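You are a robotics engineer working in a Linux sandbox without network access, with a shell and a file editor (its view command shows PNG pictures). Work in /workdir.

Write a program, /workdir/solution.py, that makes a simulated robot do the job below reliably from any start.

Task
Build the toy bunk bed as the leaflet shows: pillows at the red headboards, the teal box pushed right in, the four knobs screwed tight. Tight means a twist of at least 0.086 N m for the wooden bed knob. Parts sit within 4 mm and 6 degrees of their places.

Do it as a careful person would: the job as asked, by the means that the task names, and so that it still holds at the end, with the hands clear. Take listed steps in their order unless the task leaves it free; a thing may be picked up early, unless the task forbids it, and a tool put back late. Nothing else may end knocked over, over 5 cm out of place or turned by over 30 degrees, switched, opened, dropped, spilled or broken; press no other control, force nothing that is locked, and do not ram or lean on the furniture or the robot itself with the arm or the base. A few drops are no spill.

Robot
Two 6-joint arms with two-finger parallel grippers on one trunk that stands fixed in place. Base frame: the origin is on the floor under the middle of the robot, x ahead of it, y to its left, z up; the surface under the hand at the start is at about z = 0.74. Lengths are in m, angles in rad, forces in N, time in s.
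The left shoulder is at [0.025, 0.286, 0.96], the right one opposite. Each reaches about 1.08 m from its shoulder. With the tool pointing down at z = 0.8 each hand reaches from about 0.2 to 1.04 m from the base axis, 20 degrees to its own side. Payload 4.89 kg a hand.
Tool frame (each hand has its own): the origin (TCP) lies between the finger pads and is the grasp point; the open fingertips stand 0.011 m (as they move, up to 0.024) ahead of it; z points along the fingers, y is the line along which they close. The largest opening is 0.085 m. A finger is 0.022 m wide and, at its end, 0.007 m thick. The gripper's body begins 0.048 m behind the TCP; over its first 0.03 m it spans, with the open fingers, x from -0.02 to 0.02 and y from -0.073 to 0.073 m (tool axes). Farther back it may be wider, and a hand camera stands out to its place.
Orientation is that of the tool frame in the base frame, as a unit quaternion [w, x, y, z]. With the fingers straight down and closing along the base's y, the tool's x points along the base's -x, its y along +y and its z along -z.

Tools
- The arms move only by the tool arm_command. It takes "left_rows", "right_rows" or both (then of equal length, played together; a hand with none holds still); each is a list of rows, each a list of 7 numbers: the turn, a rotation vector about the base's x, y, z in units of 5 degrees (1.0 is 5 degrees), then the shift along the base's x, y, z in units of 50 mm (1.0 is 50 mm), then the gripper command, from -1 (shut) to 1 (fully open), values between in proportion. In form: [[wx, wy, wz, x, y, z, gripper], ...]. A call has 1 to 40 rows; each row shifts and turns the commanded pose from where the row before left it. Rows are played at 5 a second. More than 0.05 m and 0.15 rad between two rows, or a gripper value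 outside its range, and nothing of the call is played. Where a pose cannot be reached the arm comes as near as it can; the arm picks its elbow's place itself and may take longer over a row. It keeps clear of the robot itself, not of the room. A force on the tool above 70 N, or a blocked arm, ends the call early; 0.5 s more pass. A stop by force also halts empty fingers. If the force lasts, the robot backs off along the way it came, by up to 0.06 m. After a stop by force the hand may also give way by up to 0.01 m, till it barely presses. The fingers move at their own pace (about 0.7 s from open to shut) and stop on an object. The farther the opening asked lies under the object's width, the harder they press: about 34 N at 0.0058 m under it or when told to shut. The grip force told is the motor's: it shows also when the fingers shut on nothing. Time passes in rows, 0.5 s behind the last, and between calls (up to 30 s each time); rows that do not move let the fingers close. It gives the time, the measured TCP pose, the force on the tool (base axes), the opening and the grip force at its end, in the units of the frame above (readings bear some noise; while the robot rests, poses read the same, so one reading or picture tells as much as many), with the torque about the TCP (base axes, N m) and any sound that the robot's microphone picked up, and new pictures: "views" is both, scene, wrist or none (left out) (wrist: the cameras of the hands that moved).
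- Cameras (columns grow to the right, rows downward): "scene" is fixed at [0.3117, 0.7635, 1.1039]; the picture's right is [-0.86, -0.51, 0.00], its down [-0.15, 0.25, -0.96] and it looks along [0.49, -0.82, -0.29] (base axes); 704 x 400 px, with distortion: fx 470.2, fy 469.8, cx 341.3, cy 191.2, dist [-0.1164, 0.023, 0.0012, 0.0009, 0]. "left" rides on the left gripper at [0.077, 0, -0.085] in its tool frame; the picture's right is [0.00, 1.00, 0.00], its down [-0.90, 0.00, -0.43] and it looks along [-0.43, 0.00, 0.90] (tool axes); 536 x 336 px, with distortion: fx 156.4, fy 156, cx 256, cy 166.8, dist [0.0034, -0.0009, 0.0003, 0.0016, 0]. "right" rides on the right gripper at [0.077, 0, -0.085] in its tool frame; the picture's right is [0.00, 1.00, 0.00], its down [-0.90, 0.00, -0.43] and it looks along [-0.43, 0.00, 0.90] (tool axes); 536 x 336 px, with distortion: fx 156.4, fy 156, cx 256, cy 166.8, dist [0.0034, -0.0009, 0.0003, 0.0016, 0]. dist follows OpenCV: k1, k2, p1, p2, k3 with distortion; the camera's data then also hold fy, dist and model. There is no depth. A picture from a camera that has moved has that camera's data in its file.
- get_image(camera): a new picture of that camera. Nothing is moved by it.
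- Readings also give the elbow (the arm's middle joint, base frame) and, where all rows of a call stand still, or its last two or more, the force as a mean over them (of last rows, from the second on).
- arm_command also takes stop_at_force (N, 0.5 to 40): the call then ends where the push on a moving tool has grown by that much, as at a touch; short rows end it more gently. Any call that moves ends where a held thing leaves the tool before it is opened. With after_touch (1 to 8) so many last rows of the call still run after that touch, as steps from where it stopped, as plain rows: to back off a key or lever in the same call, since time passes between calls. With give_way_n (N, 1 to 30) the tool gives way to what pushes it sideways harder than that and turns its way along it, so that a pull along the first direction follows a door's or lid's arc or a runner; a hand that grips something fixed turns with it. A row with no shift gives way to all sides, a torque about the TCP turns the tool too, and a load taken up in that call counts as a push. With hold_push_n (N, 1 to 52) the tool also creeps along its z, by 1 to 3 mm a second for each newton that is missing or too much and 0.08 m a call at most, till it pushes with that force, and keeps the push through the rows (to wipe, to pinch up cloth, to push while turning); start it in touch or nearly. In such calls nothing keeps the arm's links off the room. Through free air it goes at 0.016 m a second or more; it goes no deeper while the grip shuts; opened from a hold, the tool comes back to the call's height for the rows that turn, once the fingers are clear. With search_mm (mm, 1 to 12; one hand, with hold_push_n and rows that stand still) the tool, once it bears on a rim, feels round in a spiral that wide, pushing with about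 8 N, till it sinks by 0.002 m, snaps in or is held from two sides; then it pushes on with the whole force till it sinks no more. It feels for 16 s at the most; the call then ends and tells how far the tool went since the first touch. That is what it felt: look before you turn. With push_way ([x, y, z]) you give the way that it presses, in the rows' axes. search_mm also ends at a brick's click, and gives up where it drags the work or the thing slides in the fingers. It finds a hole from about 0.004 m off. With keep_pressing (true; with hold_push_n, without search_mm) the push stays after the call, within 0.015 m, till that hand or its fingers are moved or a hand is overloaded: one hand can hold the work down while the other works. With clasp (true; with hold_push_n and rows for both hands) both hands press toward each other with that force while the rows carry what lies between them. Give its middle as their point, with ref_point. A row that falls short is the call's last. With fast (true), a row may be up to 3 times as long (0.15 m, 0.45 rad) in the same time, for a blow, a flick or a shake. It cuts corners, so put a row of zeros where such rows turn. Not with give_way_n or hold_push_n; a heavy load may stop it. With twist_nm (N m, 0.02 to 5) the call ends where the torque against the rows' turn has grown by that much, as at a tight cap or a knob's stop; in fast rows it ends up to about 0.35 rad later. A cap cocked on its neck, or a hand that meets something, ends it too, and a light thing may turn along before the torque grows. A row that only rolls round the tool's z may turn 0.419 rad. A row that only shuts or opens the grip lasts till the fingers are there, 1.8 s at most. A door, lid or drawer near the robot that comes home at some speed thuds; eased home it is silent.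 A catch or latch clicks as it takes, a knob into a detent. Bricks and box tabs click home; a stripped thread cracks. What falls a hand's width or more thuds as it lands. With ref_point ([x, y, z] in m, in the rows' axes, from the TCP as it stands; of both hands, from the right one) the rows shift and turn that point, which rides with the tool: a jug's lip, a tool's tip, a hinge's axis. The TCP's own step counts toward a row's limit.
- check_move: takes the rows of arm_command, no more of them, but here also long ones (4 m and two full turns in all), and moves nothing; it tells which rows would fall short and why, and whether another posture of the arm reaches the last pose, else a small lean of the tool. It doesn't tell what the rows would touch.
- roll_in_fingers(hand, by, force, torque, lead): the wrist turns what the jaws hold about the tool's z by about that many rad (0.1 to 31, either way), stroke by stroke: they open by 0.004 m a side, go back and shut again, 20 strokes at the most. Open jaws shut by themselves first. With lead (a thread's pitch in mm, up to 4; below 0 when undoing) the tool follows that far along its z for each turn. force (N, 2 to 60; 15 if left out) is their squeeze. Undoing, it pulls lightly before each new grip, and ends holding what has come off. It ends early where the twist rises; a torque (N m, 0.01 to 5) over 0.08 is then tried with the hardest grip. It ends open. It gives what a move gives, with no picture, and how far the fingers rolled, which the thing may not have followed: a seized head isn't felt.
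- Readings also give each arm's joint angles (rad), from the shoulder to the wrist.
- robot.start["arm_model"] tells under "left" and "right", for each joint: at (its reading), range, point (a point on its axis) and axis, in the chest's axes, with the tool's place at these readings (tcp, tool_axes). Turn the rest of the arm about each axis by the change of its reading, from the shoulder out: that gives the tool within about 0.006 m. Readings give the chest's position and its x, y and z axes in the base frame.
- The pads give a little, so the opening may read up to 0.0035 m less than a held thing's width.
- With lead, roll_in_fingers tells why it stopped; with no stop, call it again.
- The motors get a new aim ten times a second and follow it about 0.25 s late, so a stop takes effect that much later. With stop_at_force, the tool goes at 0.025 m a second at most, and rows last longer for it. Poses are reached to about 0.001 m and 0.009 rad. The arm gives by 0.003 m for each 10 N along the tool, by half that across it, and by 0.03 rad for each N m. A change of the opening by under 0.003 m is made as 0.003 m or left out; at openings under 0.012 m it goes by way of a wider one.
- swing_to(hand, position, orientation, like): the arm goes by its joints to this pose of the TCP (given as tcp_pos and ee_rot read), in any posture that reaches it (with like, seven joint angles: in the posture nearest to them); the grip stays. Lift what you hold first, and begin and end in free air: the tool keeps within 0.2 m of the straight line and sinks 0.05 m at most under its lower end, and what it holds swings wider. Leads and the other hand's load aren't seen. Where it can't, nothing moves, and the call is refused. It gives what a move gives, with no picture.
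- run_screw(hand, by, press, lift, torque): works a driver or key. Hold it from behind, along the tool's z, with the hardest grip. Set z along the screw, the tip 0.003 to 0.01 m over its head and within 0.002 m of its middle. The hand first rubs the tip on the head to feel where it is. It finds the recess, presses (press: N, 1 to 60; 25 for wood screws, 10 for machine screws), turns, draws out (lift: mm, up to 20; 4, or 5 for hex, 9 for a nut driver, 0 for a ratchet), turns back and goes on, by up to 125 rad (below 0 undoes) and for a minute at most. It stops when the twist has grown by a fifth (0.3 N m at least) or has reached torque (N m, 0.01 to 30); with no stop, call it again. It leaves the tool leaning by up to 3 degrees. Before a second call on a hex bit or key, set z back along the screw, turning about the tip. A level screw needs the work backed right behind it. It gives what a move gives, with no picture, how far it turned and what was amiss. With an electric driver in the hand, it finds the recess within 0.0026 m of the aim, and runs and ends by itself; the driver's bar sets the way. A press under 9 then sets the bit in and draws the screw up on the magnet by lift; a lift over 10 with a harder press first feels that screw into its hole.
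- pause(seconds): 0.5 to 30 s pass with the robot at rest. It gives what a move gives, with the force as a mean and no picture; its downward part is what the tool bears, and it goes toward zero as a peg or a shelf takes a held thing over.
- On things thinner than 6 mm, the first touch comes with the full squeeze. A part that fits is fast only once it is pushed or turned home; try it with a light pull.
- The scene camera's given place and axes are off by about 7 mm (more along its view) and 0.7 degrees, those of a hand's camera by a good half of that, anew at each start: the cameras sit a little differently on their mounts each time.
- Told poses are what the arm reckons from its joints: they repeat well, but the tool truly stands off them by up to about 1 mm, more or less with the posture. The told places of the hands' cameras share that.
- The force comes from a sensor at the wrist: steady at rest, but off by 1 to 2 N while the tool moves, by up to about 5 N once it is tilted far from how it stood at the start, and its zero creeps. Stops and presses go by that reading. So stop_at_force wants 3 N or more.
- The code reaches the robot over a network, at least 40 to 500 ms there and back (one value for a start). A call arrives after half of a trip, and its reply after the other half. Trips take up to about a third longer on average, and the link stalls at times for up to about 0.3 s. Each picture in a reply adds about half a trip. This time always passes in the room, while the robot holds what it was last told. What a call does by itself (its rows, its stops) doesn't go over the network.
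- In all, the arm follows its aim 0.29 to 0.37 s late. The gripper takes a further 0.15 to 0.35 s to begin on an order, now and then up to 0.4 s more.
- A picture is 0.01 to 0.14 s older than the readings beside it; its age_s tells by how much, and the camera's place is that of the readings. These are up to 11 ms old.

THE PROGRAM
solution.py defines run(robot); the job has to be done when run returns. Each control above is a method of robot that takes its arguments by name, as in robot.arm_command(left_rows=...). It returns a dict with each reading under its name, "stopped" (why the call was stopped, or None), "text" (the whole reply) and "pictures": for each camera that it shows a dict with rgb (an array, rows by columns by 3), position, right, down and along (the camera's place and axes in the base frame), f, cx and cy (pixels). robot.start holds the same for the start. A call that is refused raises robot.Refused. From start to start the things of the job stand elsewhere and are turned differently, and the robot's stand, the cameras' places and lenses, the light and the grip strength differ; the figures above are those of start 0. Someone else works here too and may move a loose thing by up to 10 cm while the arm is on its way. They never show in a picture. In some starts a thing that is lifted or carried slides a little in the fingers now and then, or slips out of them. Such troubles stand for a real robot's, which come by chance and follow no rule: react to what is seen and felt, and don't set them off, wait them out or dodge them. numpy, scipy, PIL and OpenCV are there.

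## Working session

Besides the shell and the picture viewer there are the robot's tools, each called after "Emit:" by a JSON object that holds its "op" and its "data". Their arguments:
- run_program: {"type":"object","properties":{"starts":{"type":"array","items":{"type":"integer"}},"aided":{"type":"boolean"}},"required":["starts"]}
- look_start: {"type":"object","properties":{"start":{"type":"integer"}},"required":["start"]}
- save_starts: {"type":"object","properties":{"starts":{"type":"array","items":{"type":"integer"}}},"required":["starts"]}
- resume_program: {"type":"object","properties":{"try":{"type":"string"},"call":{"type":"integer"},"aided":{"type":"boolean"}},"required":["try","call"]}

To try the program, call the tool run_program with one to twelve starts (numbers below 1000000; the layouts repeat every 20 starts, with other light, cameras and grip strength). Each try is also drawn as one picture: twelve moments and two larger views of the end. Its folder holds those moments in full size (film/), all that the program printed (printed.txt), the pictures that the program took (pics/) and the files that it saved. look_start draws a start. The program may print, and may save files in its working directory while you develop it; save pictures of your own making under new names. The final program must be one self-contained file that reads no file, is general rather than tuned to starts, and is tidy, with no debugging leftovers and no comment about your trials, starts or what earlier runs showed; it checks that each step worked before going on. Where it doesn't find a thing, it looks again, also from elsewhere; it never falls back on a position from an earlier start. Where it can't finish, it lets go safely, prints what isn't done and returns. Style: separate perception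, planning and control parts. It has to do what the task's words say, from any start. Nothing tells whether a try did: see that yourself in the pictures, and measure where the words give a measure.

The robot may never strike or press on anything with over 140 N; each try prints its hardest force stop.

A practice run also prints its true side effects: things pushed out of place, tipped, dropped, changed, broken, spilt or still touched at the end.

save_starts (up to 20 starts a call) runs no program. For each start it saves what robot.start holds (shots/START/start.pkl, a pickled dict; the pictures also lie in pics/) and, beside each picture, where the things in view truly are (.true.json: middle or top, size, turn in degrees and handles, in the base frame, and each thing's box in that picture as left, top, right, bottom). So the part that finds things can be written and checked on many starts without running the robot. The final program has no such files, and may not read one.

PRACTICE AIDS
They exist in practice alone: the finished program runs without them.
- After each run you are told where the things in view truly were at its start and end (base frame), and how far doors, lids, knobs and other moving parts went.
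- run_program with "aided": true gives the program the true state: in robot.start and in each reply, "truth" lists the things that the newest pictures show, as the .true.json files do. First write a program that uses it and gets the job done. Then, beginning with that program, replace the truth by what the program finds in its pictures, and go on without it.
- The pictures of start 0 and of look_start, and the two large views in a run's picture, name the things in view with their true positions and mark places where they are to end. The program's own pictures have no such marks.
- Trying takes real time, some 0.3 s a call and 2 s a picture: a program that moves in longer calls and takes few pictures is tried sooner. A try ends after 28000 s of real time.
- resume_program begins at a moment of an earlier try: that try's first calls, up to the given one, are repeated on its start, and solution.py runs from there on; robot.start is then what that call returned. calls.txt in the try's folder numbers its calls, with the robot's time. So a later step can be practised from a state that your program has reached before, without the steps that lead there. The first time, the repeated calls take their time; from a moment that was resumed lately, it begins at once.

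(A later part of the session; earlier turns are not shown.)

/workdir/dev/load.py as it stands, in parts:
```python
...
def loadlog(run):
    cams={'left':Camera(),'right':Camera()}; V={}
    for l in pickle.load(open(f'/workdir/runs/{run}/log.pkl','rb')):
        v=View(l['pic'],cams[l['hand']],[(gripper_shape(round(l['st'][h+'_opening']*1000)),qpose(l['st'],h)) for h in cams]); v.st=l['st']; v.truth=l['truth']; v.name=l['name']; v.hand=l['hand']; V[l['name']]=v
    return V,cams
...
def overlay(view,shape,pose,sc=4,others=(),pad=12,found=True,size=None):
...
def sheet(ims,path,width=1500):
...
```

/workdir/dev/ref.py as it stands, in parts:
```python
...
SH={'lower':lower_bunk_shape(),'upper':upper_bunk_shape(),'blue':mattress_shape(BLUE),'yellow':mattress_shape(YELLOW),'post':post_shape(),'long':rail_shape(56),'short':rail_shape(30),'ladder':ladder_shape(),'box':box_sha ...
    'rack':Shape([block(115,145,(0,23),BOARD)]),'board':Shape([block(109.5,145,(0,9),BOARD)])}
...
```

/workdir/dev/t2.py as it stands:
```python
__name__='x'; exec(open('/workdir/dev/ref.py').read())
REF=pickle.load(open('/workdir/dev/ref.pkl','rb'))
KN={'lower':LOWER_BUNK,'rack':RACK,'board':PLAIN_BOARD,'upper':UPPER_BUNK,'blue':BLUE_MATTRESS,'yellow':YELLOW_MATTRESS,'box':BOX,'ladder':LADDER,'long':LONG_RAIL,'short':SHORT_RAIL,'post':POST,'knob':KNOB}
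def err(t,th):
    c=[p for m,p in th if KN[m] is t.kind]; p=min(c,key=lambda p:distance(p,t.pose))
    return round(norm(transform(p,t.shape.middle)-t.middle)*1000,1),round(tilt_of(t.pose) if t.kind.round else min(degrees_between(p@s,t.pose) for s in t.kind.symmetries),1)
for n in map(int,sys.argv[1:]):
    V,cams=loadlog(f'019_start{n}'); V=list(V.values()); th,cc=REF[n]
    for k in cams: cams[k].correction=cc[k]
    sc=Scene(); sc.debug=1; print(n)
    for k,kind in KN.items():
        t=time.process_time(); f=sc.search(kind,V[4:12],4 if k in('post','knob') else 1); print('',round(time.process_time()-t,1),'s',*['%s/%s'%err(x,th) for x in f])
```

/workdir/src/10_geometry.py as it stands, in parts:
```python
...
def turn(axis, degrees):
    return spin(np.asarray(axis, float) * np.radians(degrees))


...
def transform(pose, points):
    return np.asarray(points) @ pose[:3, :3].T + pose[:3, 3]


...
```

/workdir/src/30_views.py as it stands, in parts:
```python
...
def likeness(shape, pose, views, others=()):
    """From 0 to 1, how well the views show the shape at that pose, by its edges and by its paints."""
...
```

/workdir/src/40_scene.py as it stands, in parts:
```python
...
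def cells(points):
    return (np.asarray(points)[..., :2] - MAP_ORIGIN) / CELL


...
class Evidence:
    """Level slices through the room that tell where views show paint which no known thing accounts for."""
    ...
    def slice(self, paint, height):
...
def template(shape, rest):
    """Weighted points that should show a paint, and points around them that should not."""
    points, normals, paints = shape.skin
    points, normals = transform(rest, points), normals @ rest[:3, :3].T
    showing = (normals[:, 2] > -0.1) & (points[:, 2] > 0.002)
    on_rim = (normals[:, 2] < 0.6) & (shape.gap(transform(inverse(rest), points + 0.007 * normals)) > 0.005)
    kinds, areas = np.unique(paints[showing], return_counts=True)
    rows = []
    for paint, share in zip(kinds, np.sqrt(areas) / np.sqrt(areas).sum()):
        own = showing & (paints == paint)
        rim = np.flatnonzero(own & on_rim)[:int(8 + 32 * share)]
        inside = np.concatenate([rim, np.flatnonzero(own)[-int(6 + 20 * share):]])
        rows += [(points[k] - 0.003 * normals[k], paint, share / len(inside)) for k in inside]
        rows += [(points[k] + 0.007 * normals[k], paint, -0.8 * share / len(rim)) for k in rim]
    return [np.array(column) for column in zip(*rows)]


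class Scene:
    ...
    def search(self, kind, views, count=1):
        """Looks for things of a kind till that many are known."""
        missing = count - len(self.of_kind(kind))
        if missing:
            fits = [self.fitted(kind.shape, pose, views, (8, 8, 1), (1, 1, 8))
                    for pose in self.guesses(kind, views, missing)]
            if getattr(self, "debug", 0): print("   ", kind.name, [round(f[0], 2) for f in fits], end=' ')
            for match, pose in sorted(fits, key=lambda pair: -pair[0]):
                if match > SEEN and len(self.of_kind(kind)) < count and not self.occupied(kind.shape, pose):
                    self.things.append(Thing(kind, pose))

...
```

```bash
cd /workdir && sed -i 's/for x in f\])/for x in sc.of_kind(kind)])/' dev/t2.py
export OMP_NUM_THREADS=1; (python3 dev/t2.py 20 21 22 23 24 > /tmp/a.txt 2>&1 &  python3 dev/t2.py 25 26 27 28 29 > /tmp/b.txt 2>&1; wait); cat /tmp/a.txt /tmp/b.txt | grep -v '^2' | sort -s -k1,1 | cut -c1-170 | sed 's/ \+/ /g;s/\b0\././g;s/, / /g'
```

```text
 blue mattress [.73 .35 .31 .55] 1.0 s .2/1.4
 blue mattress [.68 .3 .57 .24] 1.0 s .4/1.1
 blue mattress [.57 .4 .22 .07] 1.2 s 4.2/3.1
 blue mattress [.59 .62 .29 .32] 1.0 s .7/3.2
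 blue mattress [.71 .53 .37 .23] 1.1 s .1/.4
 blue mattress [.7 .54 .38 .23] 1.0 s .7/1.0
 blue mattress [.69 .55 .35 .21] 1.1 s .3/2.2
 blue mattress [.64 .51 .37 .22] 1.1 s .6/2.8
 blue mattress [.56 .63 .3 .17] 1.1 s 1.7/3.5
 blue mattress [.72 .34 .53 .23] 1.1 s .6/.2
 drilled board [.63 .35 .27] .6 s .1/.1
 drilled board [.36 .29 .15] .6 s 23.5/.2
 drilled board [.44 .2 .27] .6 s 18.1/.1
 drilled board [.35 .28 .14] .6 s 30.1/.3
 drilled board [.37 .28 .19] .6 s 22.4/.7
 drilled board [.59 .27 .25] .6 s .4/.3
 drilled board [.59 .28 .31] .6 s .7/.2
 drilled board [.38 .35 .16] .6 s 16.5/.2
 drilled board [.35 .34 .2] .6 s 30.2/.3
 drilled board [.63 .39 .26] .6 s .2/.1
 knob [.76 .74 .75 .73] .4 s .3/.1 .5/.1 .4/.1 .6/.2
 knob [.77 .76 .77 .73] .5 s .2/.1 .5/.1 .4/.0 .2/.1
 knob [.67 .73 .71 .68] .5 s 1.0/.0 1.1/.2 1.1/.1 1.0/.0
 knob [.82 .75 .76 .79] .5 s .3/.0 .3/.0 .4/.2 .4/.0
 knob [.73 .75 .72 .74] .5 s 1.1/.1 1.0/.1 1.2/.0 1.0/.0
 knob [.78 .74 .75 .73] .4 s .9/.1 1.0/.0 .9/.0 .9/.1
 knob [.6 .66 .61 .56] .5 s 1.2/.0 1.3/.1 1.4/.1 1.4/.1
 knob [.81 .78 .77 .74] .4 s .4/.1 .4/.0 .6/.0 .3/.1
 knob [.74 .7 .71 .77 .2] .5 s .7/.0 .6/.1 .5/.0 .6/.2
 knob [.71 .64 .58 .58] .5 s 1.1/.1 1.3/.1 1.4/.1 1.2/.0
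 ladder [.63 .24 .17] 1.0 s .3/.3
 ladder [.69 .15 .14 .16] 1.0 s .5/.1
 ladder [.51 .14 .08] 1.2 s .4/.7
 ladder [.72 .15 .12] 1.1 s .2/.3
 ladder [.69 .18 .14] 1.1 s .2/.2
 ladder [.64 .13] .9 s .3/.2
 ladder [.59 .26] 1.0 s .3/.4
 ladder [.71 .25] 1.0 s 1.0/.3
 ladder [.72 .22] 1.0 s .2/.3
 ladder [.69 .24] 1.0 s .4/.4
 long rail [.78 .3 .27] .4 s .3/.6
 long rail [.85 .38 .3] .4 s .1/.4
 long rail [.77 .31 .3] .4 s .7/.8
 long rail [.87 .29 .29] .4 s .2/.4
 long rail [.83 .42 .3] .4 s 1.0/.4
 long rail [.85 .41 .3] .4 s .9/.3
 long rail [.67 .33 .31] .4 s 1.2/.2
 long rail [.82 .35 .3] .4 s .3/.2
 long rail [.85 .39 .34] .4 s .5/.1
 long rail [.74 .33 .29] .4 s 1.2/.3
 lower bunk [.7 .44 .27] 1.4 s .1/.2
 lower bunk [.79 .51 .37] 1.2 s .0/.1
 lower bunk [.69 .29 .32] 1.3 s .3/.2
 lower bunk [.75 .35 .46] 1.3 s .1/.1
 lower bunk [.67 .37 .38] 1.3 s .2/.1
 lower bunk [.75 .31 .36] 1.4 s .2/.1
 lower bunk [.66 .41 .13] 1.2 s .2/.6
 lower bunk [.7 .42 .29] 1.3 s .2/.1
 lower bunk [.84 .5 .3] 1.3 s .4/.2
 lower bunk [.71 .3 .26] 1.3 s .3/.2
 plain board [.21 .36 .19] .5 s 1.8/.7
 plain board [.25 .41 .19] .5 s 3.0/.5
 plain board [.27 .42 .25] .5 s 2.7/.4
 plain board [.4 .25 .21] .5 s 2.7/.6
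 plain board [.39 .28 .14] .6 s 2.3/.2
 plain board [.27 .38 .25] .6 s 2.6/.2
 plain board [.25 .38 .2] .5 s 2.7/.6
 plain board [.39 .24 .26] .6 s 2.8/.5
 plain board [.4 .2 .14] .6 s 1.6/1.1
 plain board [.19 .31 .21] .6 s 2.7/.8
 post [.55 .52 .48 .47 .27 .26 .11 .2 .27 .21] .8 s .4/.9 .5/.6 .4/.4 .4/.9
 post [.56 .58 .62 .58 .36 .34 .3 .38 .15 .14] .9 s .3/.1 .3/.7 .3/.9 .5/.5
 post [.5 .53 .32 .48 .41 .18 .17 .14 .33 .25] .9 s 1.2/.3 1.3/.3 1.3/1.4 1.1/.9
 post [.54 .49 .54 .35 .46 .31 .3 .28 .29 .2] 1.0 s .4/.5 .4/.3 .4/.3 .3/.6
 post [.57 .61 .62 .61 .36 .38 .35 .41 .24 .24] .9 s 1.1/.2 1.1/.7 1.2/.6 1.1/1.8
 post [.59 .59 .54 .47 .21 .3 .18 .26 .13 .18] .8 s 1.1/1.1 1.1/1.0 .9/1.0 1.0/.4
 post [.48 .47 .45 .44 .25 .26 .25 .17 .25 .26] .9 s 1.3/.8 1.3/.3 1.3/1.0 2.0/1.9
 post [.6 .6 .63 .61 .42 .4 .35 .42 .26 .3] .9 s .5/1.3 .6/1.6 .4/.9 .5/.7
 post [.63 .65 .65 .62 .39 .38 .45 .35 .21 .29] .9 s .5/.2 .7/.4 .6/.9 .4/1.9
 post [.57 .6 .58 .58 .24 .19 .25 .29 .22 .35] .9 s 1.2/.3 1.0/1.4 1.3/1.4 1.1/.6
 short rail [.76 .24 .37] .4 s .3/.6
 short rail [.86 .35 .38] .4 s .2/.3
 short rail [.76 .33 .25] .4 s .6/.4
 short rail [.79 .33 .32] .5 s .3/.6
 short rail [.84 .28 .39] .4 s 1.1/.4
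 short rail [.83 .25 .27] .4 s .9/.6
 short rail [.73 .24 .28] .4 s 1.2/.3
 short rail [.86 .39 .31] .4 s .5/.6
 short rail [.85 .31 .31] .4 s .4/.5
 short rail [.79 .25 .39] .5 s 1.2/.4
 teal box [.48 .54 .26] .8 s .7/.1
 teal box [.62 .55 .32] .9 s 1.1/.4
 teal box [.29 .55 .48] .9 s .7/.4
 teal box [.6 .21 .52] .9 s .6/.2
 teal box [.65 .55 .31] .9 s .3/.5
 teal box [.53 .6 .32] .8 s .3/.6
 teal box [.26 .2 .4] .8 s 10.7/178.9
 teal box [.31 .62 .54] .9 s .6/.5
 teal box [.3 .64 .34] .9 s 1.2/.2
 teal box [.26 .51 .44] .9 s 1.4/.4
 upper bunk [.65 .1 .37 .42] 1.5 s 1.4/.9
 upper bunk [.8 .6 .34 .29] 1.6 s .2/.3
 upper bunk [.77 .49 .35 .35] 1.7 s .3/.4
 upper bunk [.71 .55 .1 .32] 1.6 s .6/.6
 upper bunk [.74 .55 .11 .34] 1.6 s .6/.5
 upper bunk [.77 .58 .33 .22] 1.5 s .9/.2
 upper bunk [.67 .52 .19 .24] 1.6 s .3/.6
 upper bunk [.62 .39 .34 .04] 1.7 s 1.2/.5
 upper bunk [.66 .48 .22 .35] 1.6 s .3/.2
 upper bunk [.62 .46 .17 .19] 1.7 s .2/.3
 yellow mattress [.76 .41 .27] 1.0 s .4/.2
 yellow mattress [.64 .35 .24] 1.0 s .4/.2
 yellow mattress [.71 .37 .25] 1.2 s .4/.1
 yellow mattress [.73 .38 .2] 1.1 s .6/.3
 yellow mattress [.56 .29 .24] 1.1 s .5/.4
 yellow mattress [.68 .36 .28 .21] 1.0 s 1.0/.3
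 yellow mattress [.75 .42 .14] 1.1 s .3/.3
 yellow mattress [.73 .38 .23 .23] 1.2 s .2/.3
 yellow mattress [.71 .37 .23] 1.2 s .8/.3
 yellow mattress [.69 .39 .11] 1.2 s .3/.1
```

```bash
cd /workdir && cat > dev/t3.py <<'EOF'
__name__='x'; exec(open('/workdir/dev/ref.py').read())
REF=pickle.load(open('/workdir/dev/ref.pkl','rb')); ims=[]
for n in (21,23,28):
    V,cams=loadlog(f'019_start{n}'); V=list(V.values()); th,cc=REF[n]
    for k in cams: cams[k].correction=cc[k]
    E=Evidence(V[4:12],[])
    for paint,z in((BOARD,0.763),(WOOD,0.763),(TABLE,0.763)):
        m=cv2.resize((E.slice(paint,z)*255).astype(np.uint8),None,fx=2,fy=2,interpolation=0); m=cv2.cvtColor(m,cv2.COLOR_GRAY2BGR)
        for nm,p in th:
            if nm in('rack','board'): cv2.polylines(m,[cv2.convexHull((cells(transform(p,SH[nm].corners))*2+.5).astype(np.int32))],True,(0,0,255))
        ims.append(m[120:620,170:450].transpose(1,0,2).copy())
sheet(ims,'/workdir/v/a.png',1520)
EOF
python3 dev/t3.py
```

```text
(no output)
```

View /workdir/v/a.png

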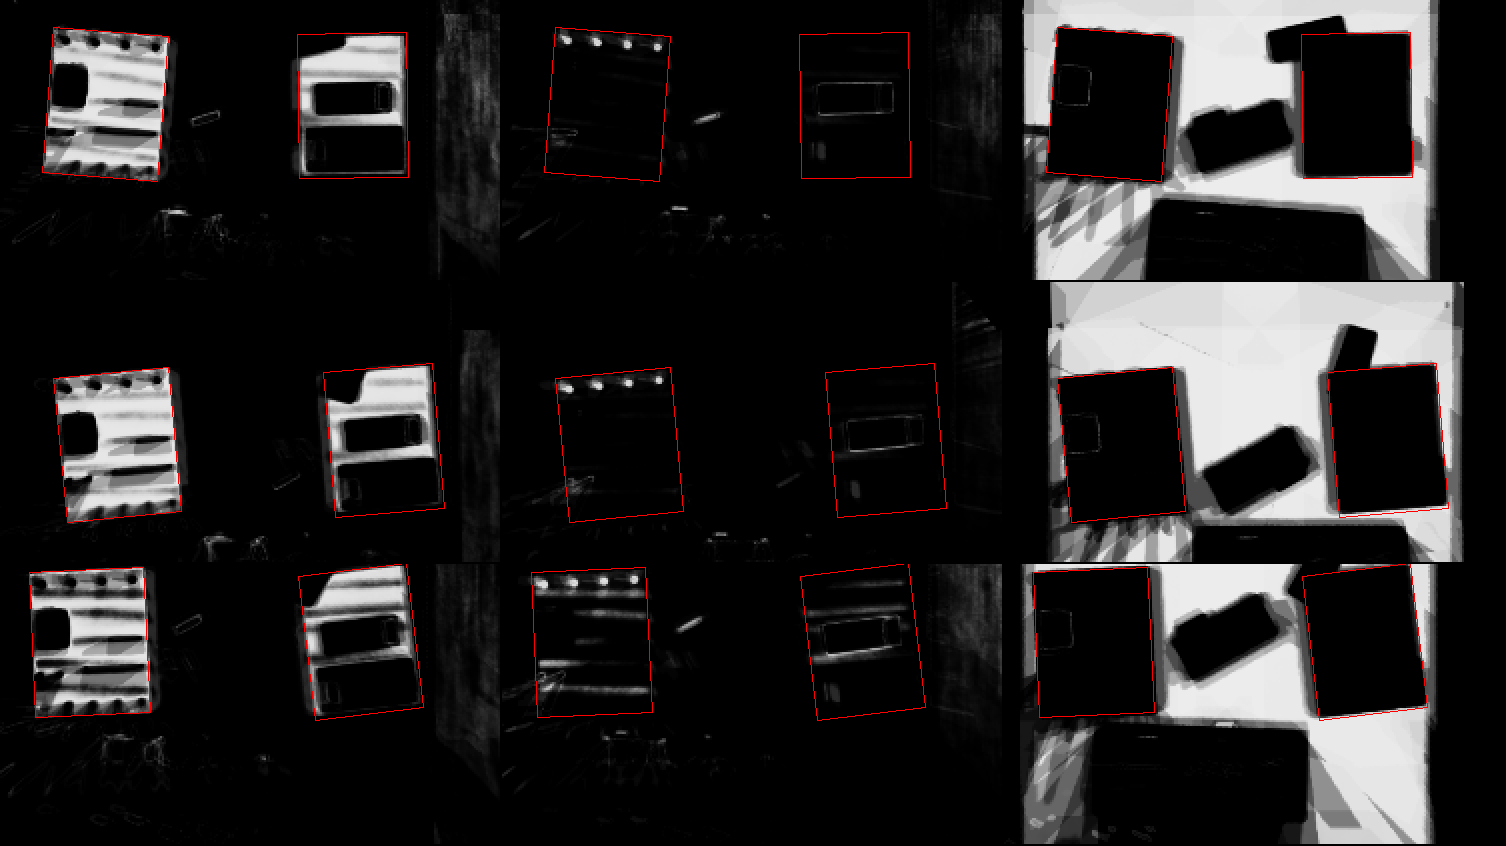

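```bash
cd /workdir && python3 - <<'EOF'
s=open('src/40_scene.py').read()
s=s.replace('''        rows += [(points[k] + 0.007''','''        rows += [(points[k] - 0.003 * normals[k], TABLE, -share / len(inside)) for k in inside]
        rows += [(points[k] + 0.007''')
s=s.replace('"""Weighted points that should show a paint, and points around them that should not."""','"""Weighted points that should show a paint and not the table, and points around them that should not."""')
s=s.replace("(8, 8, 1), (1, 1, 8))","(8, 8, 2), (2, 2, 8))")
open('src/40_scene.py','w').write(s)
EOF
export OMP_NUM_THREADS=1; (python3 dev/t2.py 20 21 22 23 24 > /tmp/a.txt 2>&1 &  python3 dev/t2.py 25 26 27 28 29 > /tmp/b.txt 2>&1; wait); cat /tmp/a.txt /tmp/b.txt | grep -v '^2' | sort -s -k1,1 | cut -c1-170 | sed 's/ \+/ /g;s/\b0\././g;s/, / /g' | egrep 'board|box|blue'; cat /tmp/a.txt /tmp/b.txt | egrep -v 'board|box|blue' | egrep ' ([2-9]|[0-9][0-9]+)\.[0-9]/| s$'
cat > dev/t3.py <<'EOF'
__name__='x'; exec(open('/workdir/dev/ref.py').read())
REF=pickle.load(open('/workdir/dev/ref.pkl','rb')); ims=[]
for n in (26,20,29):
    V,cams=loadlog(f'019_start{n}'); V=list(V.values()); th,cc=REF[n]
    for k in cams: cams[k].correction=cc[k]
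    P=dict(th)['box']
    for i in (5,7,9,11):
        ims.append(overlay(V[i],BOX.shape,P,size=(300,300)))
        likeness(BOX.shape,P,[V[i]]); a=likeness.parts; likeness(BOX.shape,P@turn(Z,180),[V[i]]); print(n,i,np.array(a),np.array(likeness.parts))
sheet(ims,'/workdir/v/a.png',1250)
EOF
python3 dev/t3.py
```

```text
 blue mattress [.72 .35 .31 .71] 1.5 s .4/1.6
 blue mattress [.69 .34 .68 .31] 1.5 s .9/1.5
 blue mattress [.71 .43 .37 .24] 1.4 s 1.2/.5
 blue mattress [.72 .73 .35 .37] 1.5 s .7/.9
 blue mattress [.71 .7 .37 .24] 1.6 s .1/.4
 blue mattress [.7 .68 .38 .31] 1.5 s .5/.9
 blue mattress [.69 .68 .29 .32] 1.6 s .2/1.7
 blue mattress [.65 .66 .37 .28] 1.4 s 1.9/.8
 blue mattress [.7 .71 .32 .35] 1.5 s .5/1.8
 blue mattress [.72 .34 .7 .23] 1.5 s .3/.6
 drilled board [.63] .7 s .1/.1
 drilled board [.66] .8 s .2/.2
 drilled board [.67 .28 .26] .8 s .8/.5
 drilled board [.58 .29] .8 s .2/.1
 drilled board [.64 .28 .29] .8 s .4/.5
 drilled board [.59 .2] .8 s .5/.4
 drilled board [.59 .31 .33] 1.0 s .7/.2
 drilled board [.61 .29 .2] .8 s .4/.2
 drilled board [.59 .34 .36] .8 s .3/.2
 drilled board [.63 .39] .8 s .2/.1
 plain board [.36 .2] .8 s 1.8/.8
 plain board [.41 .19] .8 s 3.0/.5
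 plain board [.42 .25 .2] .8 s 2.7/.4
 plain board [.4 .17] .8 s 2.7/.7
 plain board [.39] .7 s 2.3/.2
 plain board [.38 .25 .22] .8 s 2.6/.2
 plain board [.39] .7 s 2.7/.7
 plain board [.39 .26] .7 s 2.7/.7
 plain board [.4 .2] .7 s 1.6/1.2
 plain board [.31 .16 .17] .8 s 2.7/.8
 teal box [.5 .57 .27] 1.1 s 1.9/.5
 teal box [.64 .57 .23] 1.1 s 1.9/.8
 teal box [.53 .24 .59] 1.1 s 2.3/.7
 teal box [.61 .53 .23] 1.2 s 1.2/.5
 teal box [.67 .58 .29] 1.2 s 1.5/1.1
 teal box [.57 .64 .2] 1.3 s 1.7/.9
 teal box [.26 .21 .44] 1.2 s 10.6/179.5
 teal box [.62 .54 .24] 1.2 s 1.5/.9
 teal box [.34 .66 .27] 1.2 s 2.3/.2
 teal box [.51 .59 .27] 1.2 s 2.8/.3
    upper bunk [0.65, 0.1, 0.37, 0.45]  2.1 s 3.9/2.1
    post [0.5, 0.53, 0.47, 0.41, 0.18, 0.18, 0.13, 0.11, 0.21, 0.16]  1.2 s 1.3/0.4 2.0/0.5 1.5/1.3 1.0/0.8
    upper bunk [0.62, 0.48, 0.24, 0.04]  2.2 s 2.2/0.8
26 5 [0.577 0.717] [0.537 0.669]
26 7 [0.603 0.771] [0.587 0.753]
26 9 [0.535 0.72 ] [0.536 0.711]
26 11 [0.597 0.683] [0.542 0.699]
20 5 [0.624 0.836] [0.564 0.693]
20 7 [0.756 0.82 ] [0.743 0.763]
20 9 [0.563 0.741] [0.535 0.734]
20 11 [0.586 0.718] [0.526 0.717]
29 5 [0.654 0.84 ] [0.61  0.711]
29 7 [0.573 0.805] [0.541 0.761]
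29 9 [0.53  0.727] [0.496 0.751]
29 11 [0.558 0.724] [0.522 0.748]
```

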